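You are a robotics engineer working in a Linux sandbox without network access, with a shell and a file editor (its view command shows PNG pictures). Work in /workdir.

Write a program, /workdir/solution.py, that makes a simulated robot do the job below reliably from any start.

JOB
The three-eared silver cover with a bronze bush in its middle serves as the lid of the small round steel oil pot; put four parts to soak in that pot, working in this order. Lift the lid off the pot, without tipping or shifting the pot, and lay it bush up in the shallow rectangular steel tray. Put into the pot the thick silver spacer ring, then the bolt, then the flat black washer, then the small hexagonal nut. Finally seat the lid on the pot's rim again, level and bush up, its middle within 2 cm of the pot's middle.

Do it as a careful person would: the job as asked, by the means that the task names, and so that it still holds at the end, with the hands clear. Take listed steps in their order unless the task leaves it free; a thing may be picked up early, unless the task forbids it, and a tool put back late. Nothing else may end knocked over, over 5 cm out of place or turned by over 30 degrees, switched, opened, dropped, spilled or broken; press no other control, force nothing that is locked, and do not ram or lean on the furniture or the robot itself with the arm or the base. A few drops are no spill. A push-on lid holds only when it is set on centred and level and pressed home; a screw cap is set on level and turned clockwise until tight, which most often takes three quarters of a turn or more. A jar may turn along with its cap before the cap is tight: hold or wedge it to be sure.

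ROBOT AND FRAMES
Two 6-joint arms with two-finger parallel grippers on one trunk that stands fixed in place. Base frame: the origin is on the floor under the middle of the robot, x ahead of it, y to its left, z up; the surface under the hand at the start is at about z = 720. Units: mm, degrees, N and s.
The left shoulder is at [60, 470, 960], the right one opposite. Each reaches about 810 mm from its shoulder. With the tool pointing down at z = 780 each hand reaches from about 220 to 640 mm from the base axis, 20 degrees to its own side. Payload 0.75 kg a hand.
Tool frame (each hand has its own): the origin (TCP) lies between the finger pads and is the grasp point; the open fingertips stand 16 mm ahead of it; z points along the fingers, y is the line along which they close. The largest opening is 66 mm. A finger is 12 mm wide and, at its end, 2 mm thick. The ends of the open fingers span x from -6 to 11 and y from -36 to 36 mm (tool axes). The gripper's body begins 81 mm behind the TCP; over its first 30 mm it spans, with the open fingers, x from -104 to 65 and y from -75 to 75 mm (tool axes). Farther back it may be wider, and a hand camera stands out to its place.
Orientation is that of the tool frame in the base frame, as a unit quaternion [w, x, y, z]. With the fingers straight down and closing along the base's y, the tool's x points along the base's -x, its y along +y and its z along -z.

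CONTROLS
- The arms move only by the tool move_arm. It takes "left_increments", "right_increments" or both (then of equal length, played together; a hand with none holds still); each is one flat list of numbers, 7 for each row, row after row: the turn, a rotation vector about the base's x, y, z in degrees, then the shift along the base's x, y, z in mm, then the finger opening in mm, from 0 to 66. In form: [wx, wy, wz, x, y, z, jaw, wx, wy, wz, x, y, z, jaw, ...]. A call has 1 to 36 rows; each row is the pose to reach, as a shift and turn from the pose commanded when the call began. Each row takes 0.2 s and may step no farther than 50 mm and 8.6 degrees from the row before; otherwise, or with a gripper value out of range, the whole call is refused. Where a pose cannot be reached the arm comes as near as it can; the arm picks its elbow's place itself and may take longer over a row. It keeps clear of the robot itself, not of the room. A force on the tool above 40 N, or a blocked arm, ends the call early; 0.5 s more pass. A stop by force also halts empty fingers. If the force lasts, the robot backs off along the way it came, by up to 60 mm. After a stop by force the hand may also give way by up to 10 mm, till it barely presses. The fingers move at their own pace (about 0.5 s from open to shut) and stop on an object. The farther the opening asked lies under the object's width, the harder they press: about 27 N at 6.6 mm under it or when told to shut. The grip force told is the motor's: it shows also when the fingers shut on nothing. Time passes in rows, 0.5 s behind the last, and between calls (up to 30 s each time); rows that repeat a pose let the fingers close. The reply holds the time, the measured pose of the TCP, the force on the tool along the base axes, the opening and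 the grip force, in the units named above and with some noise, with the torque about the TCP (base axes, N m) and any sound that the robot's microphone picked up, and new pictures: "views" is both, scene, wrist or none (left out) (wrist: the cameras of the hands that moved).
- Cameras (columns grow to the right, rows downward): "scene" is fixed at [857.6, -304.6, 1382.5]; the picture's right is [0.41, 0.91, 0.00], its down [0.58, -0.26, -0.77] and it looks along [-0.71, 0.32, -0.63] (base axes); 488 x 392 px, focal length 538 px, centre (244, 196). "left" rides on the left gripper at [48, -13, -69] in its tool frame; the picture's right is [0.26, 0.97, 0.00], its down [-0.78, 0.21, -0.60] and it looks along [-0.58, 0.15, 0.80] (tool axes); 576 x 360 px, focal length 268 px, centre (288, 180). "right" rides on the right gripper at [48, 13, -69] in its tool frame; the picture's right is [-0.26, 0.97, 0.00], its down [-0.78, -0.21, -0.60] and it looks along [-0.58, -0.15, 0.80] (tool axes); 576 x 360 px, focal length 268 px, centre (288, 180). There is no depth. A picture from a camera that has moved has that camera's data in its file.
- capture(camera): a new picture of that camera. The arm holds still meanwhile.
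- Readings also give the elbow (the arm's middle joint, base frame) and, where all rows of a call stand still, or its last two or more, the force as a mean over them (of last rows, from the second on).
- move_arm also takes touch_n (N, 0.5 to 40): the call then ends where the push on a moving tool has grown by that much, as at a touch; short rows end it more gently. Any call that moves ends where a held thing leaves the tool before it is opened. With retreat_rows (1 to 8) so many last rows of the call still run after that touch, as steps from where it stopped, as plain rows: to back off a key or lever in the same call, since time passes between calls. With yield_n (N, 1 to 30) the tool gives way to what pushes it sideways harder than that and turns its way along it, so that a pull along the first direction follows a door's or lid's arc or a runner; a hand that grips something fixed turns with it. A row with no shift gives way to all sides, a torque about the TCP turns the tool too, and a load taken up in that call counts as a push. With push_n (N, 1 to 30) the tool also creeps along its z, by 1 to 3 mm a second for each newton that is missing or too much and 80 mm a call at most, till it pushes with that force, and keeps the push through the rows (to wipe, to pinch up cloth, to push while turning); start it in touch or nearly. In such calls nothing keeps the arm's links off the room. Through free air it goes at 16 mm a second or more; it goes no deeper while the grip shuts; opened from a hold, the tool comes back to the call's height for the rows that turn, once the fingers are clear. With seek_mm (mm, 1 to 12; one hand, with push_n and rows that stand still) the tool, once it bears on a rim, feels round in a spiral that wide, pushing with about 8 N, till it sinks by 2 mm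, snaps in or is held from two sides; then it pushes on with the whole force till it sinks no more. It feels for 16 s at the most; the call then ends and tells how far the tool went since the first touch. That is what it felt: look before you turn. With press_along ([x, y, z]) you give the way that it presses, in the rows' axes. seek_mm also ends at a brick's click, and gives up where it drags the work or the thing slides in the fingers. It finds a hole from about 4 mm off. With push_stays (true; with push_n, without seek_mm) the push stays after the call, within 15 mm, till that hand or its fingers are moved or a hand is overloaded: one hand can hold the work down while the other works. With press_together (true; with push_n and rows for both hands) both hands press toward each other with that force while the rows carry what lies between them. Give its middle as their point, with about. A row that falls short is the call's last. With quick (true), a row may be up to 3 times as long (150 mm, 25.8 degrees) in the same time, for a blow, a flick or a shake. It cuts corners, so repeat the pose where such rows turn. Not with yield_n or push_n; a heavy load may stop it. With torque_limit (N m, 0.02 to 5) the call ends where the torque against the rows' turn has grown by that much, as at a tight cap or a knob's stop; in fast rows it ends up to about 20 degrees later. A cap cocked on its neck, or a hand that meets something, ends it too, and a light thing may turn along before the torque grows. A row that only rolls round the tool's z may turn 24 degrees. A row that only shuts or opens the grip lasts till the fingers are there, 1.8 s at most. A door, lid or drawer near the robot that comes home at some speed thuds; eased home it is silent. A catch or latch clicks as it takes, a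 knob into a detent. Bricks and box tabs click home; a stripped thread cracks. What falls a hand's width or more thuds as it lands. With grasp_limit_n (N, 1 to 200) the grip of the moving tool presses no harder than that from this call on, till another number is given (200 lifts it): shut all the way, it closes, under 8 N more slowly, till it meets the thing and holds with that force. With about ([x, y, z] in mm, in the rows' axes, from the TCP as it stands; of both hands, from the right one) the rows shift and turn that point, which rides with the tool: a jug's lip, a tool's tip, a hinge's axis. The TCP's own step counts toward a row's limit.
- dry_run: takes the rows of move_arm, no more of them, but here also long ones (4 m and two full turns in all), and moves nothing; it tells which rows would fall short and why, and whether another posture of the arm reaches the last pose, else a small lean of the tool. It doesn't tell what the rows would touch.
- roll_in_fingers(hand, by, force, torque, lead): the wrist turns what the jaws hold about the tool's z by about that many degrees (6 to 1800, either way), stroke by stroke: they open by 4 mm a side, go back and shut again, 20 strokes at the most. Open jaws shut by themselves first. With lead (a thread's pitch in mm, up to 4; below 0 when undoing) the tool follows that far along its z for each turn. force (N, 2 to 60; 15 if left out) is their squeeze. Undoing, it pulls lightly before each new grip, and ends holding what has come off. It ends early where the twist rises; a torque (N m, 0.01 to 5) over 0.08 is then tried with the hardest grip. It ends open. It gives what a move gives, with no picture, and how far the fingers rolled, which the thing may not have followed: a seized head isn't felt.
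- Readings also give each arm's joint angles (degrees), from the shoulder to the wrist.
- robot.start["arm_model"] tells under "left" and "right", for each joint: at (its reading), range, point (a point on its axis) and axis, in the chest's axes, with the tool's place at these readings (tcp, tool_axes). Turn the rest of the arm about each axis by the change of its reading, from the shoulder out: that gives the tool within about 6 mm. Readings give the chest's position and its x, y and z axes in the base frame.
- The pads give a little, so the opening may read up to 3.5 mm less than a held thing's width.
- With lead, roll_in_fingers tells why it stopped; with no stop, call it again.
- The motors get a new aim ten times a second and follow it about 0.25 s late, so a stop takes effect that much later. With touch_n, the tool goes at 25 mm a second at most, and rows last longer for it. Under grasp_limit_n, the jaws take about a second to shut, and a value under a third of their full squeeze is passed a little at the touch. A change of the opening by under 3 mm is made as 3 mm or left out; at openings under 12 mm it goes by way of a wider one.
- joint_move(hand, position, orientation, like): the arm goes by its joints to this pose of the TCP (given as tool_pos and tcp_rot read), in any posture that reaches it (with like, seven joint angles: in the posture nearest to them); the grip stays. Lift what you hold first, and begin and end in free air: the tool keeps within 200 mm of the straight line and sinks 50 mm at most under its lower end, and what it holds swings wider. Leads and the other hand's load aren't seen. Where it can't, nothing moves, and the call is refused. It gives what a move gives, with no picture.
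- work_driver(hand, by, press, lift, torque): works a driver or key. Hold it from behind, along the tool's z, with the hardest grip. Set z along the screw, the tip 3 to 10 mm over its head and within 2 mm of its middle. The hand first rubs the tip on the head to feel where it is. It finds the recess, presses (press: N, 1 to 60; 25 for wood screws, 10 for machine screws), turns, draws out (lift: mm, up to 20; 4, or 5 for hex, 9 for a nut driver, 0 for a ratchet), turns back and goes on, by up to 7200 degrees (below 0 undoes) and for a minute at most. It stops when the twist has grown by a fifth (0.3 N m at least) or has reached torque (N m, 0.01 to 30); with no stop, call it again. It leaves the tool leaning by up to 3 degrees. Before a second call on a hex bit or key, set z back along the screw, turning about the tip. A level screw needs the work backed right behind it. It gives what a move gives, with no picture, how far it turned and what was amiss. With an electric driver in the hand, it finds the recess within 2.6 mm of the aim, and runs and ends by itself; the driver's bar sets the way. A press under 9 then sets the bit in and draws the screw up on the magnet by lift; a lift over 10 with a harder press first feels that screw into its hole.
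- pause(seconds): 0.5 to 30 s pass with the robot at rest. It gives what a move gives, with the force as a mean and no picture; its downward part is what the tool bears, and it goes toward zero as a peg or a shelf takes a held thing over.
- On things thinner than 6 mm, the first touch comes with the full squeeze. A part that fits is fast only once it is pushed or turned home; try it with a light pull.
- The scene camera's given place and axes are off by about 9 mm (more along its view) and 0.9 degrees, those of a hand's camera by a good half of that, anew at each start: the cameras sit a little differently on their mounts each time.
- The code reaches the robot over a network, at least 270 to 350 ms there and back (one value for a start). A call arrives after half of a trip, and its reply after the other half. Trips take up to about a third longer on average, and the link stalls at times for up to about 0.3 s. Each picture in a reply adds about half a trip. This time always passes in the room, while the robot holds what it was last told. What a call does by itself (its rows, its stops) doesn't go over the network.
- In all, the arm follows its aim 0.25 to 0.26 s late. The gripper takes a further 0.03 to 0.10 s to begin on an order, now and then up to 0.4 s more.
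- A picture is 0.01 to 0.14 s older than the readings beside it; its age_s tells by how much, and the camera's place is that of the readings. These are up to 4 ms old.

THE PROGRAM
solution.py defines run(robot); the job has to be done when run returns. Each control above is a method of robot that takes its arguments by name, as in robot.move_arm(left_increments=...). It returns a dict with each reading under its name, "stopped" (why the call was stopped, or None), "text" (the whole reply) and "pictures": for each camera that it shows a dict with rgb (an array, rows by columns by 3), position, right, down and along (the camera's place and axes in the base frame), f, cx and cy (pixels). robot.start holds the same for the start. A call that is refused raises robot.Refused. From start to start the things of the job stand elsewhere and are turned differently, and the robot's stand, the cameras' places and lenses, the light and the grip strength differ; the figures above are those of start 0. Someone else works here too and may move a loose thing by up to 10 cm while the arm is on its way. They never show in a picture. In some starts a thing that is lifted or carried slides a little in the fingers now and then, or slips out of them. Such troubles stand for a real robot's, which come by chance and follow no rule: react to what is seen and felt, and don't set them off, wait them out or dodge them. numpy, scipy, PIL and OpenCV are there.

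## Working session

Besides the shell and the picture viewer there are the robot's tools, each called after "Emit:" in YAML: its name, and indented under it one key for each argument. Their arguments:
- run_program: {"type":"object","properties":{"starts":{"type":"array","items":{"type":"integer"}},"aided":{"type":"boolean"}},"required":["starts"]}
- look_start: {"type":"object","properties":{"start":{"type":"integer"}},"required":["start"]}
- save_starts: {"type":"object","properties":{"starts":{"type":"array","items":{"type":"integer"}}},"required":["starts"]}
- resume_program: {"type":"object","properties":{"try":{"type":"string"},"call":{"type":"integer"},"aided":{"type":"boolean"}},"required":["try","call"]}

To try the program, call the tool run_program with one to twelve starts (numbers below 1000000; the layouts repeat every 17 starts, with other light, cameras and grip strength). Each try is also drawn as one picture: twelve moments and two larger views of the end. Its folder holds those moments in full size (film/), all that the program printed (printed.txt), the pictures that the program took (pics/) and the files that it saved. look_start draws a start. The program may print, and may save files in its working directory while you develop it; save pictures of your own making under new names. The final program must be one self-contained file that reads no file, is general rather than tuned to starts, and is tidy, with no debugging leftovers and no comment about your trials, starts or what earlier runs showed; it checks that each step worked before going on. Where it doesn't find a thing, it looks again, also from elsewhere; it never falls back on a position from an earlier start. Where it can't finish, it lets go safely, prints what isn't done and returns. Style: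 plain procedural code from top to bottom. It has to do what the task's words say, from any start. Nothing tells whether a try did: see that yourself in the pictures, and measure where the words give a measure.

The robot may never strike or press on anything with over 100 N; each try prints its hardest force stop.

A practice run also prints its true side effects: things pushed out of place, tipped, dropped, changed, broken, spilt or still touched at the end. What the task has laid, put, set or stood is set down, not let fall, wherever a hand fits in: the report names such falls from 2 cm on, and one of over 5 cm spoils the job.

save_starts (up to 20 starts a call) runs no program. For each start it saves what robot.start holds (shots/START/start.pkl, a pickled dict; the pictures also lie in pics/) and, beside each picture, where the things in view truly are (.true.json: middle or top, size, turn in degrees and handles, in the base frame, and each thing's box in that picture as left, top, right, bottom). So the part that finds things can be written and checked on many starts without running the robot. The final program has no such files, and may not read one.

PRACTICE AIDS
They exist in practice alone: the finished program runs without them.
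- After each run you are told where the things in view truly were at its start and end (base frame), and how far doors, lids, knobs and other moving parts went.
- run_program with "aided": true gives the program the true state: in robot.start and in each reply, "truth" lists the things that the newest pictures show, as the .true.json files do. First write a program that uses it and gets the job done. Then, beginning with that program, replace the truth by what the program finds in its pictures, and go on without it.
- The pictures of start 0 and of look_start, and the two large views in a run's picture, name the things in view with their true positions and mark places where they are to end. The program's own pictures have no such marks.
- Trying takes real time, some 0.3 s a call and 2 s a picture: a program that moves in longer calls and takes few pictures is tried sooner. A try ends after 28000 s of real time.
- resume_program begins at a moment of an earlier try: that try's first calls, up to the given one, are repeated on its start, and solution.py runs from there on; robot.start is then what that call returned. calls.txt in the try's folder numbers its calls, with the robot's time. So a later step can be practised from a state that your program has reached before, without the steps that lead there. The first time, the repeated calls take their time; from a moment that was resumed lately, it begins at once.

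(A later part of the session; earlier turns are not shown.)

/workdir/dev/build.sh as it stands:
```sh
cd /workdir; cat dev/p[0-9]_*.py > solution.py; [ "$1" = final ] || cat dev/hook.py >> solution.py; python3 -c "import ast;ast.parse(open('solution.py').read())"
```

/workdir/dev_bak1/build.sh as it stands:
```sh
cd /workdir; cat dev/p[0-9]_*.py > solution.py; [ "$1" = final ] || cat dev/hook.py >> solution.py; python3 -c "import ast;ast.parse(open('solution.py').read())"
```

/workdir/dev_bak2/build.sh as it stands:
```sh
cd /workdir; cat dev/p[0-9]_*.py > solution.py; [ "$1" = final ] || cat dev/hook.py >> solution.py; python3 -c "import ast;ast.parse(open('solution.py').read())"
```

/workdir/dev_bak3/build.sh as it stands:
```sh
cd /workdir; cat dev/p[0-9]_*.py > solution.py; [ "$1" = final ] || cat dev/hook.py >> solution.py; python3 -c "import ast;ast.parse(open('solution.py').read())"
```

```bash
cd /workdir && awk '$1>=91 && $1<=232' runs/024_start5/trace.txt | grep -vE " look | allowed | rise | lower | set_jaw \w+ 66" | cut -c1-150 | head -70; grep -n "look_round view" runs/024_start5/trace.txt | sed -n 4,6p
```

```text
 91 216.1 set_jaw left 0 -> None miss [ 2.2 -0.6  2.7] w 0.0 F [  6. -10.   1.]
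 91 216.1 DROP lid after 89
 91 216.1 carry left lid [417.4 111.  738.3 -60.2  18.    0.1] 0 -> False miss [ 2.2 -0.6  2.7] w 0.0 F [  6. -10.   1.]
 94 221.8 put_back -> [406.5 -13.5 720.5] 
101 240.4 find lid [3] [406.5 -13.5 720.5] 130 724.5 -> None 
101 240.4 find lid [3] [406.5 -13.5 720.5] 130 739.9 -> None 
101 240.4 find lid [3] [406.5 -13.5 720.5] 130 755.2 -> None 
101 240.4 find lid [3] [406.5 -13.5 720.5] 130 770.5 -> None 
144 334.6 find lid [20] [440.   0.] 450 724.5 -> None 
144 334.6 find lid [20] [440.   0.] 450 739.9 -> lid[406.   62.8 739.9] y0 s0.63 
144 334.6 find lid [20] [440.   0.] 450 755.2 -> None 
144 334.6 find lid [20] [440.   0.] 450 770.5 -> None 
144 334.6 at_best_height lid[406.   62.8 739.9] y0 s0.63 [20] 12 -> lid[407.8  61.8 735.6] y0 s0.65 
144 334.6 seek lid [406.5 -13.5 720.5] 0.8 -> True 
144 334.6 RESULT lid [407.0, 57.0, 747.0] tilt 19 bush [407.0, 60.0, 757.0] pot [400.0, -50.0, 745.0] believed lid[407.8  61.8 735.6] y0 s0.65
151 363.5 find pot [3] [399.9 -50.4 770.5] 130 720.5 -> pot[399.8 -50.1 720.5] y0 s0.71 
151 363.5 seek pot [399.9 -50.4 770.5] 0.8 -> True 
151 363.5 RESULT pot [400.0, -50.0, 745.0] tilt 0 bush [407.0, 60.0, 757.0] pot [400.0, -50.0, 745.0] believed pot[399.8 -50.1 720.5] y0 s0.71
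157 379.6 find lid [1] [407.8  61.8 735.6] 30 735.6 -> lid[406.8  63.2 735.6] y0 s0.65 
159 382.3 close_in left lid [407.8  61.8 746.4 -60.   18.    0. ] -> [407.1  64.4 746.4 -60.   18.    0. ] 
162 387.7 feel_down left [407.1  64.4 746.4 -60.   18.    0. ] 3 -> True miss [ 0.8 -1.2  4.1] w 65.9 F [-9. 12.  7.]
164 388.7    truth bearing end cover [411.0, 58.0, 747.0] yaw -83.0 tilt 19 
164 390.3 set_jaw left 0 -> None miss [ 0.5 -1.1  4.1] w 50.0 F [ 5. -4.  1.]
165 390.3    truth bearing end cover [408.0, 60.0, 756.0] yaw -83.0 tilt 17 
165 392.2 take left lid [407.8  61.8 745.1 -60.   18.    0. ] -> True 
166 392.2    truth bearing end cover [402.0, -54.0, 826.0] yaw -83.0 tilt 16 
166 396.4 carry left lid [399.8 -50.1 780.  -60.   18.    0. ] 20 -> True miss [-0.4  0.9 -0.8] w 50.0 F [-13.  21.  -0.]
169 405.9 find pot [1] [399.8 -50.1 720.5] 30 720.5 -> pot[400.1 -51.2 720.5] y0 s0.52 
169 405.9 still_there pot view -> True 
170 405.9 find lid [1] [399.1 -50.3 831.2] 14 814.3 -> lid[402.9 -48.9 814.3] y0 s0.57 
171 405.9    truth bearing end cover [398.0, -56.0, 788.0] yaw -82.0 tilt 16 
172 409.1    truth bearing end cover [399.0, -56.0, 784.0] yaw -82.0 tilt 12 
174 412.0    truth bearing end cover [400.0, -59.0, 784.0] yaw -83.0 tilt 13 
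174 413.6 feel_down left [396.1 -51.5 774.4 -60.   18.    0. ] -> True miss [ 1.7 -2.3  5.8] w 50.0 F [ 1. -2.  9.]
174 413.6 set_down left lid [396.1 -51.5 787.4 -60.   18.    0. ] -> True 
174 413.6 lower_lid left [399.8 -50.1 780.  -60.   18.    0. ] pot [399.8 -50.1 770.5] -> True 
176 414.8    truth bearing end cover [400.0, -61.0, 780.0] yaw -83.0 tilt 0 
184 442.6 find lid [3] [399.8 -50.1 770.5] 130 724.5 -> None 
184 442.6 find lid [3] [399.8 -50.1 770.5] 130 739.9 -> None 
184 442.6 find lid [3] [399.8 -50.1 770.5] 130 755.2 -> lid[402.8 -59.8 755.2] y0 s0.48 
184 442.6 find lid [3] [399.8 -50.1 770.5] 130 770.5 -> lid[398.9 -61.2 770.5] y0 s0.77 
184 442.6 at_best_height lid[398.9 -61.2 770.5] y0 s0.77 [3] 12 -> lid[398.8 -61.2 770.7] y0 s0.78 
184 442.6 seek lid [399.8 -50.1 770.5] 0.8 -> True 
184 442.6 RESULT lid [400.0, -61.0, 780.0] tilt 0 bush [400.0, -61.0, 791.0] pot [401.0, -50.0, 745.0] believed lid[398.8 -61.2 770.7] y0 s0.78
189 452.3 find lid [1] [398.8 -61.2 770.7] 30 770.7 -> lid[397.2 -61.6 770.7] y0 s0.60 
191 455.2 close_in right lid [398.8 -61.2 780.2  50.    0.    0. ] -> [396.9 -62.3 780.2  50.    0.    0. ] 
194 460.6 feel_down right [396.9 -62.3 780.2  50.    0.    0. ] 3 -> False miss [0.9 1.5 2.5] w 65.9 F [-1.  0.  8.]
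196 463.4 set_jaw right 0 -> None miss [2.1 3.  6.5] w 53.6 F [-3. -5.  1.]
197 463.4    truth bearing end cover [399.0, -59.0, 791.0] yaw -82.0 tilt 1 
197 465.2 take right lid [398.8 -61.2 780.2  50.    0.    0. ] -> True 
198 465.2    truth bearing end cover [402.0, -50.0, 824.0] yaw -82.0 tilt 1 
198 467.5 carry right lid [399.8 -50.1 780.   50.    0.    0. ] 20 -> True miss [ 2.2 -0.1 -1.3] w 53.6 F [-15. -20.  -2.]
201 477.2 find pot [1] [399.8 -50.1 720.5] 30 720.5 -> pot[401.  -49.4 720.5] y0 s0.55 
201 477.2 still_there pot view -> True 
202 477.2 find lid [1] [401.8 -49.  830.1] 14 814.0 -> lid[399.6 -51.  814. ] y0 s0.57 
203 477.2    truth bearing end cover [401.0, -51.0, 785.0] yaw -82.0 tilt 1 
204 480.3    truth bearing end cover [401.0, -49.0, 783.0] yaw -82.0 tilt 1 
205 481.8    truth bearing end cover [403.0, -47.0, 780.0] yaw -82.0 tilt 0 
206 484.8 feel_down right [402.  -48.1 773.5  50.    0.    0. ] -> True miss [1.7 2.1 5.2] w 53.6 F [ 6.  8. 14.]
206 484.8 set_down right lid [402.  -48.1 786.5  50.    0.    0. ] -> True 
206 484.8 lower_lid right [399.8 -50.1 780.   50.    0.    0. ] pot [399.8 -50.1 770.5] -> True 
215 505.9 find lid [3] [399.8 -50.1 770.5] 130 724.5 -> None 
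215 505.9 find lid [3] [399.8 -50.1 770.5] 130 739.9 -> None 
215 505.9 find lid [3] [399.8 -50.1 770.5] 130 755.2 -> lid[407.1 -43.3 755.2] y0 s0.48 
215 505.9 find lid [3] [399.8 -50.1 770.5] 130 770.5 -> lid[402.9 -45.3 770.5] y0 s0.76 
215 505.9 at_best_height lid[402.9 -45.3 770.5] y0 s0.76 [3] 12 -> lid[402.8 -45.3 770.6] y0 s0.75 
215 505.9 seek lid [399.8 -50.1 770.5] 0.8 -> True 
215 505.9 RESULT lid [404.0, -45.0, 780.0] tilt 0 bush [404.0, -45.0, 791.0] pot [401.0, -49.0, 745.0] believed lid[402.8 -45.3 770.6] y0 s0.75
215 505.9 lay_lid pot 50.0 10 -> None 
221 522.9 find lid [1] [402.8 -45.3 770.6] 30 770.6 -> lid[403.9 -45.8 770.6] y0 s0.73 
76: 97 231.7 look right look_round view 29
77: 99 235.4 look right look_round view 30
78:101 240.4 look right look_round view 31
```

```bash
cd /workdir && bash dev/build.sh
```

```text
(no output)
```

Emit:
run_program:
  starts: [126,130,131,132,133,134,135,136,140,143]
  aided: true

```text
start 126: the program ran to its end; ended at 535 s after 249 calls; force stops 0; side effects: none; picture: runs/025_start126/film.png
truly, at the start (base frame, mm): bearing end cover middle [328.0, 0.0, 780.0], turned -90.0 degrees; steel drip tray top [261.0, 190.0, 723.0], turned 3.0 degrees; steel spacer middle [402.0, -217.0, 728.0], turned -142.0 degrees; assembly oil pot middle [328.0, 0.0, 745.0], turned -90.0 degrees; bolt middle [233.0, -226.0, 729.0], turned -119.0 degrees; black steel washer middle [290.0, -188.0, 721.0], turned -60.0 degrees; nut middle [266.0, -97.0, 724.0], turned 9.0 degrees; bronze bush middle [328.0, 0.0, 791.0], slid to 0.0 (shut 0.0, open 11.0); red air valve middle [546.0, 120.0, 794.0], turned to 90.0 degrees (shut 0.0, open 90.0); black clamp lever middle [530.0, -21.0, 794.0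], turned to 0.0 degrees (shut 0.0, open 90.0); steel drip tray middle [261.0, 190.0, 732.0], turned 3.0 degrees; gauge power key middle [578.0, -380.0, 855.0], slid to -0.0 (shut 0.0, open 2.0); gauge lifting lever middle [595.0, -424.0, 858.0], turned to -0.0 degrees (shut 0.0, open 60.0); gauge plunger middle [590.0, -380.0, 801.0], slid to -0.0 (shut 0.0, open 37.0); taper roller bearing middle [438.0, 320.0, 735.0], turned 0.0 degrees; bearing outer ring middle [533.0, 318.0, 732.0], turned -90.0 degrees
truly, at the end (base frame, mm): bearing end cover middle [331.0, -5.0, 780.0], turned -89.0 degrees; steel drip tray top [261.0, 190.0, 723.0], turned 3.0 degrees; assembly oil pot middle [328.0, -1.0, 745.0], turned -90.0 degrees; gauge power key middle [578.0, -380.0, 855.0], slid to -0.0 (shut 0.0, open 2.0); steel drip tray middle [261.0, 190.0, 732.0], turned 3.0 degrees; gauge lifting lever middle [595.0, -424.0, 858.0], turned to -0.0 degrees (shut 0.0, open 60.0); gauge plunger middle [590.0, -380.0, 801.0], slid to -0.0 (shut 0.0, open 37.0); blue parts tray middle [488.0, 440.0, 729.0], turned -90.0 degrees; bronze bush middle [331.0, -5.0, 791.0], slid to 0.0 (shut 0.0, open 11.0); black clamp lever middle [530.0, -21.0, 794.0], turned to 0.0 degrees (shut 0.0, open 90.0)
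truly, parts that move: bronze bush slides from 0 (shut) to 11 (open) mm: 0 at the start, 0 to 0 on the way, 0 at the end; red air valve turns from 0 (shut) to 90 (open) degrees: 90 at the start, 90 to 90 on the way, 90 at the end; black clamp lever turns from 0 (shut) to 90 (open) degrees: 0 at the start, 0 to 0 on the way, 0 at the end; gauge power key slides from 0 (shut) to 2 (open) mm: -0 at the start, -0 to -0 on the way, -0 at the end; gauge lifting lever turns from 0 (shut) to 60 (open) degrees: -0 at the start, -0 to -0 on the way, -0 at the end; gauge plunger slides from 0 (shut) to 37 (open) mm: -0 at the start, -0 to -0 on the way, -0 at the end; bolts drawer slides from 0 (shut) to 360 (open) mm: 0 at the start, 0 to 0 on the way, 0 at the end; plugs drawer slides from 0 (shut) to 360 (open) mm: 0 at the start, 0 to 0 on the way, 0 at the end
The four parts are in the pot and the lid is back on it.

start 130: the program ran to its end; ended at 572 s after 252 calls; force stops 0; side effects: none; picture: runs/025_start130/film.png
truly, at the start (base frame, mm): bearing end cover middle [500.0, -50.0, 780.0], turned -90.0 degrees; steel drip tray top [397.0, 263.0, 723.0], turned 13.0 degrees; steel spacer middle [398.0, -234.0, 728.0], turned 93.0 degrees; assembly oil pot middle [500.0, -50.0, 745.0], turned -90.0 degrees; bolt middle [456.0, -214.0, 729.0], turned 67.0 degrees; black steel washer middle [367.0, -134.0, 721.0], turned -46.0 degrees; nut middle [435.0, -96.0, 724.0], turned -105.0 degrees; bronze bush middle [500.0, -50.0, 791.0], slid to 0.0 (shut 0.0, open 11.0); steel drip tray middle [397.0, 263.0, 732.0], turned 13.0 degrees; gauge power key middle [678.0, -380.0, 855.0], slid to -0.0 (shut 0.0, open 2.0); black clamp lever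 middle [630.0, -21.0, 794.0], turned to 0.0 degrees (shut 0.0, open 90.0); red air valve middle [646.0, 120.0, 794.0], turned to 90.0 degrees (shut 0.0, open 90.0); gauge lifting lever middle [695.0, -424.0, 858.0], turned to -0.0 degrees (shut 0.0, open 60.0); gauge plunger middle [690.0, -380.0, 801.0], slid to -0.0 (shut 0.0, open 37.0); taper roller bearing middle [610.0, 270.0, 735.0], turned 0.0 degrees; plugs drawer middle [436.0, 180.0, 597.0], slid to 0.0 (shut 0.0, open 360.0)
truly, at the end (base frame, mm): bearing end cover middle [501.0, -50.0, 780.0], turned -83.0 degrees; steel drip tray top [397.0, 263.0, 723.0], turned 13.0 degrees; assembly oil pot middle [501.0, -50.0, 745.0], turned -90.0 degrees; black steel washer middle [512.0, -41.0, 751.0], turned -44.0 degrees; nut middle [511.0, -42.0, 756.0], turned -81.0 degrees; steel drip tray middle [397.0, 263.0, 732.0], turned 13.0 degrees; gauge power key middle [678.0, -380.0, 855.0], slid to -0.0 (shut 0.0, open 2.0); bronze bush middle [501.0, -50.0, 791.0], slid to 0.0 (shut 0.0, open 11.0); taper roller bearing middle [610.0, 350.0, 735.0], turned -30.0 degrees; taper roller bearing middle [610.0, 270.0, 735.0], turned 0.0 degrees; taper roller bearing middle [610.0, 430.0, 735.0], turned -60.0 degrees; gauge lifting lever middle [695.0, -424.0, 858.0], turned to -0.0 degrees (shut 0.0, open 60.0); bolts drawer middle [436.0, -320.0, 597.0], slid to 0.0 (shut 0.0, open 360.0); gauge plunger middle [690.0, -380.0, 801.0], slid to -0.0 (shut 0.0, open 37.0); taper roller bearing middle [610.0, 510.0, 735.0], turned -90.0 degrees; red air valve middle [646.0, 120.0, 794.0], turned to 90.0 degrees (shut 0.0, open 90.0)
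truly, parts that move: bronze bush slides from 0 (shut) to 11 (open) mm: 0 at the start, 0 to 0 on the way, 0 at the end; gauge power key slides from 0 (shut) to 2 (open) mm: -0 at the start, -0 to -0 on the way, -0 at the end; black clamp lever turns from 0 (shut) to 90 (open) degrees: 0 at the start, 0 to 0 on the way, 0 at the end; red air valve turns from 0 (shut) to 90 (open) degrees: 90 at the start, 90 to 90 on the way, 90 at the end; gauge lifting lever turns from 0 (shut) to 60 (open) degrees: -0 at the start, -0 to -0 on the way, -0 at the end; gauge plunger slides from 0 (shut) to 37 (open) mm: -0 at the start, -0 to -0 on the way, -0 at the end; plugs drawer slides from 0 (shut) to 360 (open) mm: 0 at the start, 0 to 0 on the way, 0 at the end; bolts drawer slides from 0 (shut) to 360 (open) mm: 0 at the start, 0 to 0 on the way, 0 at the end
The four parts are in the pot and the lid is back on it.

start 131: the program ran to its end; ended at 667 s after 300 calls; force stops 0; side effects: none; picture: runs/025_start131/film.png
truly, at the start (base frame, mm): bearing end cover middle [400.0, -50.0, 780.0], turned -90.0 degrees; steel drip tray top [320.0, 248.0, 723.0], turned 173.0 degrees; steel spacer middle [529.0, -179.0, 728.0], turned 159.0 degrees; assembly oil pot middle [400.0, -50.0, 745.0], turned -90.0 degrees; bolt middle [283.0, -133.0, 729.0], turned -47.0 degrees; black steel washer middle [255.0, -244.0, 721.0], turned -4.0 degrees; nut middle [334.0, -131.0, 724.0], turned -124.0 degrees; bronze bush middle [400.0, -50.0, 791.0], slid to 0.0 (shut 0.0, open 11.0); red air valve middle [596.0, 70.0, 794.0], turned to 90.0 degrees (shut 0.0, open 90.0); steel drip tray middle [320.0, 248.0, 732.0], turned 173.0 degrees; black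 clamp lever middle [580.0, -71.0, 794.0], turned to 0.0 degrees (shut 0.0, open 90.0); gauge power key middle [628.0, -430.0, 855.0], slid to -0.0 (shut 0.0, open 2.0); taper roller bearing middle [510.0, 270.0, 735.0], turned 0.0 degrees; gauge lifting lever middle [645.0, -474.0, 858.0], turned to -0.0 degrees (shut 0.0, open 60.0); gauge plunger middle [640.0, -430.0, 801.0], slid to -0.0 (shut 0.0, open 37.0); taper roller bearing middle [510.0, 350.0, 735.0], turned -30.0 degrees
truly, at the end (base frame, mm): bearing end cover middle [402.0, -54.0, 780.0], turned -99.0 degrees; steel drip tray top [320.0, 248.0, 723.0], turned 173.0 degrees; assembly oil pot middle [401.0, -50.0, 745.0], turned -90.0 degrees; bolt middle [404.0, -47.0, 747.0], turned 18.0 degrees; black steel washer middle [403.0, -47.0, 751.0], turned 24.0 degrees; nut middle [403.0, -48.0, 756.0], turned -130.0 degrees; steel drip tray middle [320.0, 248.0, 732.0], turned 173.0 degrees; taper roller bearing middle [510.0, 350.0, 735.0], turned -30.0 degrees; taper roller bearing middle [510.0, 270.0, 735.0], turned 0.0 degrees; taper roller bearing middle [510.0, 430.0, 735.0], turned -60.0 degrees; gauge power key middle [628.0, -430.0, 855.0], slid to -0.0 (shut 0.0, open 2.0); bronze bush middle [402.0, -54.0, 791.0], slid to 0.0 (shut 0.0, open 11.0); blue parts tray middle [560.0, 390.0, 729.0], turned -90.0 degrees; taper roller bearing middle [510.0, 510.0, 735.0], turned -90.0 degrees; gauge lifting lever middle [645.0, -474.0, 858.0], turned to -0.0 degrees (shut 0.0, open 60.0); gauge plunger middle [640.0, -430.0, 801.0], slid to -0.0 (shut 0.0, open 37.0)
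truly, parts that move: bronze bush slides from 0 (shut) to 11 (open) mm: 0 at the start, 0 to 0 on the way, 0 at the end; red air valve turns from 0 (shut) to 90 (open) degrees: 90 at the start, 90 to 90 on the way, 90 at the end; black clamp lever turns from 0 (shut) to 90 (open) degrees: 0 at the start, 0 to 0 on the way, 0 at the end; gauge power key slides from 0 (shut) to 2 (open) mm: -0 at the start, -0 to -0 on the way, -0 at the end; gauge lifting lever turns from 0 (shut) to 60 (open) degrees: -0 at the start, -0 to -0 on the way, -0 at the end; gauge plunger slides from 0 (shut) to 37 (open) mm: -0 at the start, -0 to -0 on the way, -0 at the end; bolts drawer slides from 0 (shut) to 360 (open) mm: 0 at the start, 0 to 0 on the way, 0 at the end; plugs drawer slides from 0 (shut) to 360 (open) mm: 0 at the start, 0 to 0 on the way, 0 at the end
The four parts are in the pot and the lid is back on it.

start 132: the program ran to its end; ended at 610 s after 275 calls; force stops 0; side effects: none; picture: runs/025_start132/film.png
truly, at the start (base frame, mm): bearing end cover middle [529.0, 34.0, 780.0], turned -135.0 degrees; steel drip tray top [558.0, 227.0, 723.0], turned 55.0 degrees; steel spacer middle [407.0, -95.0, 728.0], turned -144.0 degrees; assembly oil pot middle [529.0, 34.0, 745.0], turned -135.0 degrees; bolt middle [342.0, -153.0, 729.0], turned -102.0 degrees; black steel washer middle [411.0, 15.0, 721.0], turned -48.0 degrees; nut middle [450.0, 129.0, 724.0], turned -82.0 degrees; bronze bush middle [529.0, 34.0, 791.0], slid to 0.0 (shut 0.0, open 11.0); steel drip tray middle [558.0, 227.0, 732.0], turned 55.0 degrees; black clamp lever middle [643.0, -36.0, 794.0], turned to 0.0 degrees (shut 0.0, open 90.0); red air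 valve middle [753.0, 53.0, 794.0], turned to 90.0 degrees (shut 0.0, open 90.0)
truly, at the end (base frame, mm): bearing end cover middle [530.0, 32.0, 780.0], turned -136.0 degrees; steel drip tray top [558.0, 227.0, 723.0], turned 56.0 degrees; assembly oil pot middle [529.0, 34.0, 745.0], turned -135.0 degrees; bolt middle [534.0, 31.0, 747.0], turned -138.0 degrees; gauge lifting lever middle [404.0, -367.0, 858.0], turned to -0.0 degrees (shut 0.0, open 60.0); gauge power key middle [423.0, -324.0, 855.0], slid to -0.0 (shut 0.0, open 2.0); gauge plunger middle [431.0, -332.0, 801.0], slid to -0.0 (shut 0.0, open 37.0); press ram middle [233.0, -658.0, 926.0], slid to 0.0 (shut 0.0, open 45.0); steel drip tray middle [558.0, 227.0, 732.0], turned 56.0 degrees; bronze bush middle [530.0, 32.0, 791.0], slid to 0.0 (shut 0.0, open 11.0); red degreaser wick tin middle [615.0, -516.0, 744.0], turned -135.0 degrees
truly, parts that move: bronze bush slides from 0 (shut) to 11 (open) mm: 0 at the start, 0 to 0 on the way, 0 at the end; black clamp lever turns from 0 (shut) to 90 (open) degrees: 0 at the start, 0 to 0 on the way, 0 at the end; red air valve turns from 0 (shut) to 90 (open) degrees: 90 at the start, 90 to 90 on the way, 90 at the end; gauge power key slides from 0 (shut) to 2 (open) mm: -0 at the start, -0 to -0 on the way, -0 at the end; gauge lifting lever turns from 0 (shut) to 60 (open) degrees: -0 at the start, -0 to -0 on the way, -0 at the end; gauge plunger slides from 0 (shut) to 37 (open) mm: -0 at the start, -0 to -0 on the way, -0 at the end; bolts drawer slides from 0 (shut) to 360 (open) mm: 0 at the start, 0 to 0 on the way, 0 at the end; plugs drawer slides from 0 (shut) to 360 (open) mm: 0 at the start, 0 to 0 on the way, 0 at the end
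The four parts are in the pot and the lid is back on it.

start 133: the program ran to its end; ended at 635 s after 293 calls; force stops 0; side effects: none; picture: runs/025_start133/film.png
truly, at the start (base frame, mm): bearing end cover middle [450.0, -22.0, 780.0], turned -90.0 degrees; steel drip tray top [383.0, 197.0, 723.0], turned 173.0 degrees; steel spacer middle [436.0, -144.0, 728.0], turned 81.0 degrees; assembly oil pot middle [450.0, -22.0, 745.0], turned -90.0 degrees; bolt middle [393.0, -325.0, 729.0], turned -93.0 degrees; black steel washer middle [302.0, -43.0, 721.0], turned -176.0 degrees; nut middle [254.0, 81.0, 724.0], turned -111.0 degrees; bronze bush middle [450.0, -22.0, 791.0], slid to 0.0 (shut 0.0, open 11.0); steel drip tray middle [383.0, 197.0, 732.0], turned 173.0 degrees; red air valve middle [596.0, 70.0, 794.0], turned to 90.0 degrees (shut 0.0, open 90.0); black clamp lever middle [580.0, -71.0, 794.0], turned to 0.0 degrees (shut 0.0, open 90.0); taper roller bearing middle [560.0, 298.0, 735.0], turned 0.0 degrees
truly, at the end (base frame, mm): bearing end cover middle [451.0, -22.0, 780.0], turned -91.0 degrees; steel drip tray top [383.0, 197.0, 723.0], turned 173.0 degrees; assembly oil pot middle [450.0, -22.0, 745.0], turned -90.0 degrees; bolt middle [448.0, -13.0, 745.0], turned -141.0 degrees; nut middle [457.0, -28.0, 746.0], turned -169.0 degrees; steel drip tray middle [383.0, 197.0, 732.0], turned 173.0 degrees; taper roller bearing middle [560.0, 298.0, 735.0], turned 0.0 degrees; gauge power key middle [628.0, -430.0, 855.0], slid to -0.0 (shut 0.0, open 2.0); taper roller bearing middle [560.0, 378.0, 735.0], turned -30.0 degrees; taper roller bearing middle [560.0, 458.0, 735.0], turned -60.0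 degrees; gauge lifting lever middle [645.0, -474.0, 858.0], turned to -0.0 degrees (shut 0.0, open 60.0); gauge plunger middle [640.0, -430.0, 801.0], slid to -0.0 (shut 0.0, open 37.0); bronze bush middle [451.0, -22.0, 791.0], slid to 0.0 (shut 0.0, open 11.0); blue parts tray middle [610.0, 418.0, 729.0], turned -90.0 degrees; taper roller bearing middle [560.0, 538.0, 735.0], turned -90.0 degrees; black clamp lever middle [580.0, -71.0, 794.0], turned to 0.0 degrees (shut 0.0, open 90.0)
truly, parts that move: bronze bush slides from 0 (shut) to 11 (open) mm: 0 at the start, 0 to 0 on the way, 0 at the end; red air valve turns from 0 (shut) to 90 (open) degrees: 90 at the start, 90 to 90 on the way, 90 at the end; black clamp lever turns from 0 (shut) to 90 (open) degrees: 0 at the start, 0 to 0 on the way, 0 at the end; bolts drawer slides from 0 (shut) to 360 (open) mm: 0 at the start, 0 to 0 on the way, 0 at the end; gauge plunger slides from 0 (shut) to 37 (open) mm: -0 at the start, -0 to -0 on the way, -0 at the end; plugs drawer slides from 0 (shut) to 360 (open) mm: 0 at the start, 0 to 0 on the way, 0 at the end; gauge power key slides from 0 (shut) to 2 (open) mm: -0 at the start, -0 to -0 on the way, -0 at the end; gauge lifting lever turns from 0 (shut) to 60 (open) degrees: -0 at the start, -0 to -0 on the way, -0 at the end
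The four parts are in the pot and the lid is back on it.

start 134: the program ran to its end; ended at 571 s after 256 calls; force stops 0; side effects: none; picture: runs/025_start134/film.png
truly, at the start (base frame, mm): bearing end cover middle [350.0, 0.0, 780.0], turned -90.0 degrees; steel drip tray top [347.0, 146.0, 723.0], turned 89.0 degrees; steel spacer middle [354.0, -89.0, 728.0], turned 14.0 degrees; assembly oil pot middle [350.0, 0.0, 745.0], turned -90.0 degrees; bolt middle [292.0, -258.0, 729.0], turned -140.0 degrees; black steel washer middle [255.0, -137.0, 721.0], turned 156.0 degrees; nut middle [285.0, -25.0, 724.0], turned 177.0 degrees; bronze bush middle [350.0, 0.0, 791.0], slid to 0.0 (shut 0.0, open 11.0); steel drip tray middle [347.0, 146.0, 732.0], turned 89.0 degrees; red air valve middle [546.0, 120.0, 794.0], turned to 90.0 degrees (shut 0.0, open 90.0); black clamp lever middle [530.0, -21.0, 794.0], turned to 0.0 degrees (shut 0.0, open 90.0); gauge power key middle [578.0, -380.0, 855.0], slid to -0.0 (shut 0.0, open 2.0); taper roller bearing middle [460.0, 320.0, 735.0], turned 0.0 degrees; gauge plunger middle [590.0, -380.0, 801.0], slid to -0.0 (shut 0.0, open 37.0); taper roller bearing middle [460.0, 400.0, 735.0], turned -30.0 degrees
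truly, at the end (base frame, mm): bearing end cover middle [351.0, -2.0, 780.0], turned -89.0 degrees; steel drip tray top [347.0, 146.0, 723.0], turned 89.0 degrees; assembly oil pot middle [350.0, 0.0, 745.0], turned -90.0 degrees; gauge power key middle [578.0, -380.0, 855.0], slid to -0.0 (shut 0.0, open 2.0); gauge lifting lever middle [595.0, -424.0, 858.0], turned to -0.0 degrees (shut 0.0, open 60.0); steel drip tray middle [347.0, 146.0, 732.0], turned 89.0 degrees; gauge plunger middle [590.0, -380.0, 801.0], slid to -0.0 (shut 0.0, open 37.0); red air valve middle [546.0, 120.0, 794.0], turned to 90.0 degrees (shut 0.0, open 90.0); bronze bush middle [351.0, -2.0, 791.0], slid to 0.0 (shut 0.0, open 11.0); black clamp lever middle [530.0, -21.0, 794.0], turned to 0.0 degrees (shut 0.0, open 90.0)
truly, parts that move: bronze bush slides from 0 (shut) to 11 (open) mm: 0 at the start, 0 to 0 on the way, 0 at the end; red air valve turns from 0 (shut) to 90 (open) degrees: 90 at the start, 90 to 90 on the way, 90 at the end; black clamp lever turns from 0 (shut) to 90 (open) degrees: 0 at the start, 0 to 0 on the way, 0 at the end; gauge power key slides from 0 (shut) to 2 (open) mm: -0 at the start, -0 to -0 on the way, -0 at the end; gauge plunger slides from 0 (shut) to 37 (open) mm: -0 at the start, -0 to -0 on the way, -0 at the end; bolts drawer slides from 0 (shut) to 360 (open) mm: 0 at the start, 0 to 0 on the way, 0 at the end; gauge lifting lever turns from 0 (shut) to 60 (open) degrees: -0 at the start, -0 to -0 on the way, -0 at the end; plugs drawer slides from 0 (shut) to 360 (open) mm: 0 at the start, 0 to 0 on the way, 0 at the end
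The four parts are in the pot and the lid is back on it.

start 135: the program ran to its end; ended at 537 s after 249 calls; force stops 0; side effects: none; picture: runs/025_start135/film.png
truly, at the start (base frame, mm): bearing end cover middle [545.0, -20.0, 780.0], turned -135.0 degrees; steel drip tray top [620.0, 227.0, 723.0], turned -119.0 degrees; steel spacer middle [520.0, -113.0, 728.0], turned -149.0 degrees; assembly oil pot middle [545.0, -20.0, 745.0], turned -135.0 degrees; bolt middle [344.0, -211.0, 729.0], turned -67.0 degrees; black steel washer middle [437.0, -44.0, 721.0], turned -119.0 degrees; nut middle [361.0, 66.0, 724.0], turned -87.0 degrees; gauge power key middle [423.0, -394.0, 855.0], slid to -0.0 (shut 0.0, open 2.0); bronze bush middle [545.0, -20.0, 791.0], slid to 0.0 (shut 0.0, open 11.0); gauge lifting lever middle [404.0, -438.0, 858.0], turned to -0.0 degrees (shut 0.0, open 60.0); gauge plunger middle [431.0, -403.0, 801.0], slid to -0.0 (shut 0.0, open 37.0); black clamp lever middle [643.0, -106.0, 794.0], turned to 0.0 degrees (shut 0.0, open 90.0); steel drip tray middle [620.0, 227.0, 732.0], turned -119.0 degrees; bolts drawer middle [294.0, -181.0, 597.0], slid to 0.0 (shut 0.0, open 360.0)
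truly, at the end (base frame, mm): bearing end cover middle [548.0, -20.0, 780.0], turned -134.0 degrees; steel drip tray top [620.0, 227.0, 723.0], turned -119.0 degrees; assembly oil pot middle [545.0, -20.0, 745.0], turned -135.0 degrees; black steel washer middle [558.0, -8.0, 757.0], turned -118.0 degrees; gauge power key middle [423.0, -394.0, 855.0], slid to -0.0 (shut 0.0, open 2.0); gauge lifting lever middle [404.0, -438.0, 858.0], turned to -0.0 degrees (shut 0.0, open 60.0); gauge plunger middle [431.0, -403.0, 801.0], slid to -0.0 (shut 0.0, open 37.0); steel drip tray middle [620.0, 227.0, 732.0], turned -119.0 degrees; bronze bush middle [548.0, -20.0, 791.0], slid to 0.0 (shut 0.0, open 11.0); black clamp lever middle [643.0, -106.0, 794.0], turned to 0.0 degrees (shut 0.0, open 90.0)
truly, parts that move: gauge power key slides from 0 (shut) to 2 (open) mm: -0 at the start, -0 to -0 on the way, -0 at the end; bronze bush slides from 0 (shut) to 11 (open) mm: 0 at the start, 0 to 0 on the way, 0 at the end; gauge lifting lever turns from 0 (shut) to 60 (open) degrees: -0 at the start, -0 to -0 on the way, -0 at the end; gauge plunger slides from 0 (shut) to 37 (open) mm: -0 at the start, -0 to -0 on the way, -0 at the end; black clamp lever turns from 0 (shut) to 90 (open) degrees: 0 at the start, 0 to 0 on the way, 0 at the end; bolts drawer slides from 0 (shut) to 360 (open) mm: 0 at the start, 0 to 0 on the way, 0 at the end; red air valve turns from 0 (shut) to 90 (open) degrees: 90 at the start, 90 to 90 on the way, 90 at the end; plugs drawer slides from 0 (shut) to 360 (open) mm: 0 at the start, 0 to 0 on the way, 0 at the end
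The four parts are in the pot and the lid is back on it.

start 136: the program ran to its end; ended at 544 s after 254 calls; force stops 0; side effects: none; picture: runs/025_start136/film.png
truly, at the start (base frame, mm): bearing end cover middle [400.0, -40.0, 780.0], turned -90.0 degrees; steel drip tray top [313.0, 227.0, 723.0], turned 7.0 degrees; steel spacer middle [325.0, -94.0, 728.0], turned 87.0 degrees; assembly oil pot middle [400.0, -40.0, 745.0], turned -90.0 degrees; bolt middle [327.0, -323.0, 729.0], turned -76.0 degrees; black steel washer middle [262.0, -214.0, 721.0], turned 49.0 degrees; nut middle [289.0, 69.0, 724.0], turned -73.0 degrees; bronze bush middle [400.0, -40.0, 791.0], slid to 0.0 (shut 0.0, open 11.0); gauge power key middle [578.0, -330.0, 855.0], slid to -0.0 (shut 0.0, open 2.0); black clamp lever middle [530.0, 29.0, 794.0], turned to 0.0 degrees (shut 0.0, open 90.0); gauge lifting lever middle [595.0, -374.0, 858.0], turned to -0.0 degrees (shut 0.0, open 60.0); gauge plunger middle [590.0, -330.0, 801.0], slid to -0.0 (shut 0.0, open 37.0); red air valve middle [546.0, 170.0, 794.0], turned to 90.0 degrees (shut 0.0, open 90.0); steel drip tray middle [313.0, 227.0, 732.0], turned 7.0 degrees; taper roller bearing middle [510.0, 280.0, 735.0], turned 0.0 degrees; taper roller bearing middle [510.0, 360.0, 735.0], turned -30.0 degrees
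truly, at the end (base frame, mm): bearing end cover middle [401.0, -41.0, 780.0], turned -97.0 degrees; steel drip tray top [313.0, 227.0, 723.0], turned 7.0 degrees; assembly oil pot middle [400.0, -40.0, 745.0], turned -90.0 degrees; bolt middle [409.0, -36.0, 747.0], turned -88.0 degrees; nut middle [391.0, -49.0, 747.0], turned -83.0 degrees; gauge power key middle [578.0, -330.0, 855.0], slid to -0.0 (shut 0.0, open 2.0); steel drip tray middle [313.0, 227.0, 732.0], turned 7.0 degrees; gauge lifting lever middle [595.0, -374.0, 858.0], turned to -0.0 degrees (shut 0.0, open 60.0); gauge plunger middle [590.0, -330.0, 801.0], slid to -0.0 (shut 0.0, open 37.0); taper roller bearing middle [510.0, 280.0, 735.0], turned 0.0 degrees; red air valve middle [546.0, 170.0, 794.0], turned to 90.0 degrees (shut 0.0, open 90.0); bronze bush middle [401.0, -41.0, 791.0], slid to 0.0 (shut 0.0, open 11.0); blue parts tray middle [560.0, 400.0, 729.0], turned -90.0 degrees; black clamp lever middle [530.0, 29.0, 794.0], turned to 0.0 degrees (shut 0.0, open 90.0)
truly, parts that move: bronze bush slides from 0 (shut) to 11 (open) mm: 0 at the start, 0 to 0 on the way, 0 at the end; gauge power key slides from 0 (shut) to 2 (open) mm: -0 at the start, -0 to -0 on the way, -0 at the end; black clamp lever turns from 0 (shut) to 90 (open) degrees: 0 at the start, 0 to 0 on the way, 0 at the end; gauge lifting lever turns from 0 (shut) to 60 (open) degrees: -0 at the start, -0 to -0 on the way, -0 at the end; gauge plunger slides from 0 (shut) to 37 (open) mm: -0 at the start, -0 to -0 on the way, -0 at the end; red air valve turns from 0 (shut) to 90 (open) degrees: 90 at the start, 90 to 90 on the way, 90 at the end; bolts drawer slides from 0 (shut) to 360 (open) mm: 0 at the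 start, 0 to 0 on the way, 0 at the end; plugs drawer slides from 0 (shut) to 360 (open) mm: 0 at the start, 0 to 0 on the way, 0 at the end
The four parts are in the pot and the lid is back on it.

start 140: the program ran to its end; ended at 604 s after 269 calls; force stops 0; side effects: none; picture: runs/025_start140/film.png
truly, at the start (base frame, mm): bearing end cover middle [400.0, -86.0, 780.0], turned -90.0 degrees; steel drip tray top [288.0, 150.0, 723.0], turned -55.0 degrees; steel spacer middle [369.0, -196.0, 728.0], turned 71.0 degrees; assembly oil pot middle [400.0, -86.0, 745.0], turned -90.0 degrees; bolt middle [249.0, -168.0, 729.0], turned -143.0 degrees; black steel washer middle [326.0, -128.0, 721.0], turned 158.0 degrees; nut middle [313.0, -186.0, 724.0], turned -35.0 degrees; gauge power key middle [578.0, -430.0, 855.0], slid to -0.0 (shut 0.0, open 2.0); bronze bush middle [400.0, -86.0, 791.0], slid to 0.0 (shut 0.0, open 11.0); gauge lifting lever middle [595.0, -474.0, 858.0], turned to -0.0 degrees (shut 0.0, open 60.0); red air valve middle [546.0, 70.0, 794.0], turned to 90.0 degrees (shut 0.0, open 90.0); steel drip tray middle [288.0, 150.0, 732.0], turned -55.0 degrees; gauge plunger middle [590.0, -430.0, 801.0], slid to -0.0 (shut 0.0, open 37.0); black clamp lever middle [530.0, -71.0, 794.0], turned to 0.0 degrees (shut 0.0, open 90.0); taper roller bearing middle [510.0, 234.0, 735.0], turned 0.0 degrees; taper roller bearing middle [510.0, 314.0, 735.0], turned -30.0 degrees
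truly, at the end (base frame, mm): bearing end cover middle [402.0, -86.0, 780.0], turned -90.0 degrees; steel drip tray top [288.0, 150.0, 723.0], turned -55.0 degrees; assembly oil pot middle [400.0, -85.0, 745.0], turned -89.0 degrees; bolt middle [402.0, -84.0, 747.0], turned -99.0 degrees; nut middle [393.0, -87.0, 748.0], turned -75.0 degrees; gauge power key middle [578.0, -430.0, 855.0], slid to -0.0 (shut 0.0, open 2.0); bronze bush middle [402.0, -86.0, 791.0], slid to 0.0 (shut 0.0, open 11.0); steel drip tray middle [288.0, 150.0, 732.0], turned -55.0 degrees; gauge lifting lever middle [595.0, -474.0, 858.0], turned to -0.0 degrees (shut 0.0, open 60.0); gauge plunger middle [590.0, -430.0, 801.0], slid to -0.0 (shut 0.0, open 37.0); blue parts tray middle [560.0, 354.0, 729.0], turned -90.0 degrees; black clamp lever middle [530.0, -71.0, 794.0], turned to 0.0 degrees (shut 0.0, open 90.0); red air valve middle [546.0, 70.0, 794.0], turned to 90.0 degrees (shut 0.0, open 90.0); bearing outer ring middle [605.0, 232.0, 732.0], turned -90.0 degrees
truly, parts that move: gauge power key slides from 0 (shut) to 2 (open) mm: -0 at the start, -0 to -0 on the way, -0 at the end; bronze bush slides from 0 (shut) to 11 (open) mm: 0 at the start, 0 to 0 on the way, 0 at the end; gauge lifting lever turns from 0 (shut) to 60 (open) degrees: -0 at the start, -0 to -0 on the way, -0 at the end; red air valve turns from 0 (shut) to 90 (open) degrees: 90 at the start, 90 to 90 on the way, 90 at the end; gauge plunger slides from 0 (shut) to 37 (open) mm: -0 at the start, -0 to -0 on the way, -0 at the end; black clamp lever turns from 0 (shut) to 90 (open) degrees: 0 at the start, 0 to 0 on the way, 0 at the end; plugs drawer slides from 0 (shut) to 360 (open) mm: 0 at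 the start, 0 to 0 on the way, 0 at the end; bolts drawer slides from 0 (shut) to 360 (open) mm: 0 at the start, 0 to 0 on the way, 0 at the end
The four parts are in the pot and the lid is back on it.

start 143: the program ran to its end; ended at 553 s after 251 calls; force stops 0; side effects: none; picture: runs/025_start143/film.png
truly, at the start (base frame, mm): bearing end cover middle [328.0, 0.0, 780.0], turned -90.0 degrees; steel drip tray top [261.0, 190.0, 723.0], turned 3.0 degrees; steel spacer middle [402.0, -217.0, 728.0], turned -142.0 degrees; assembly oil pot middle [328.0, 0.0, 745.0], turned -90.0 degrees; bolt middle [233.0, -226.0, 729.0], turned -119.0 degrees; black steel washer middle [290.0, -188.0, 721.0], turned -60.0 degrees; nut middle [266.0, -97.0, 724.0], turned 9.0 degrees; bronze bush middle [328.0, 0.0, 791.0], slid to 0.0 (shut 0.0, open 11.0); gauge power key middle [578.0, -380.0, 855.0], slid to -0.0 (shut 0.0, open 2.0); red air valve middle [546.0, 120.0, 794.0], turned to 90.0 degrees (shut 0.0, open 90.0); black clamp lever middle [530.0, -21.0, 794.0], turned to 0.0 degrees (shut 0.0, open 90.0); steel drip tray middle [261.0, 190.0, 732.0], turned 3.0 degrees; gauge lifting lever middle [595.0, -424.0, 858.0], turned to -0.0 degrees (shut 0.0, open 60.0); gauge plunger middle [590.0, -380.0, 801.0], slid to -0.0 (shut 0.0, open 37.0); taper roller bearing middle [438.0, 320.0, 735.0], turned 0.0 degrees; taper roller bearing middle [438.0, 400.0, 735.0], turned -30.0 degrees
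truly, at the end (base frame, mm): bearing end cover middle [331.0, -2.0, 780.0], turned -87.0 degrees; steel drip tray top [261.0, 190.0, 723.0], turned 3.0 degrees; assembly oil pot middle [328.0, 0.0, 745.0], turned -90.0 degrees; gauge power key middle [578.0, -380.0, 855.0], slid to -0.0 (shut 0.0, open 2.0); steel drip tray middle [261.0, 190.0, 732.0], turned 3.0 degrees; gauge lifting lever middle [595.0, -424.0, 858.0], turned to -0.0 degrees (shut 0.0, open 60.0); gauge plunger middle [590.0, -380.0, 801.0], slid to -0.0 (shut 0.0, open 37.0); red air valve middle [546.0, 120.0, 794.0], turned to 90.0 degrees (shut 0.0, open 90.0); bronze bush middle [331.0, -2.0, 791.0], slid to 0.0 (shut 0.0, open 11.0); black clamp lever middle [530.0, -21.0, 794.0], turned to 0.0 degrees (shut 0.0, open 90.0)
truly, parts that move: bronze bush slides from 0 (shut) to 11 (open) mm: 0 at the start, 0 to 0 on the way, 0 at the end; gauge power key slides from 0 (shut) to 2 (open) mm: -0 at the start, -0 to -0 on the way, -0 at the end; red air valve turns from 0 (shut) to 90 (open) degrees: 90 at the start, 90 to 90 on the way, 90 at the end; black clamp lever turns from 0 (shut) to 90 (open) degrees: 0 at the start, 0 to 0 on the way, 0 at the end; gauge lifting lever turns from 0 (shut) to 60 (open) degrees: -0 at the start, -0 to -0 on the way, -0 at the end; gauge plunger slides from 0 (shut) to 37 (open) mm: -0 at the start, -0 to -0 on the way, -0 at the end; bolts drawer slides from 0 (shut) to 360 (open) mm: 0 at the start, 0 to 0 on the way, 0 at the end; plugs drawer slides from 0 (shut) to 360 (open) mm: 0 at the start, 0 to 0 on the way, 0 at the end
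The four parts are in the pot and the lid is back on it.
```

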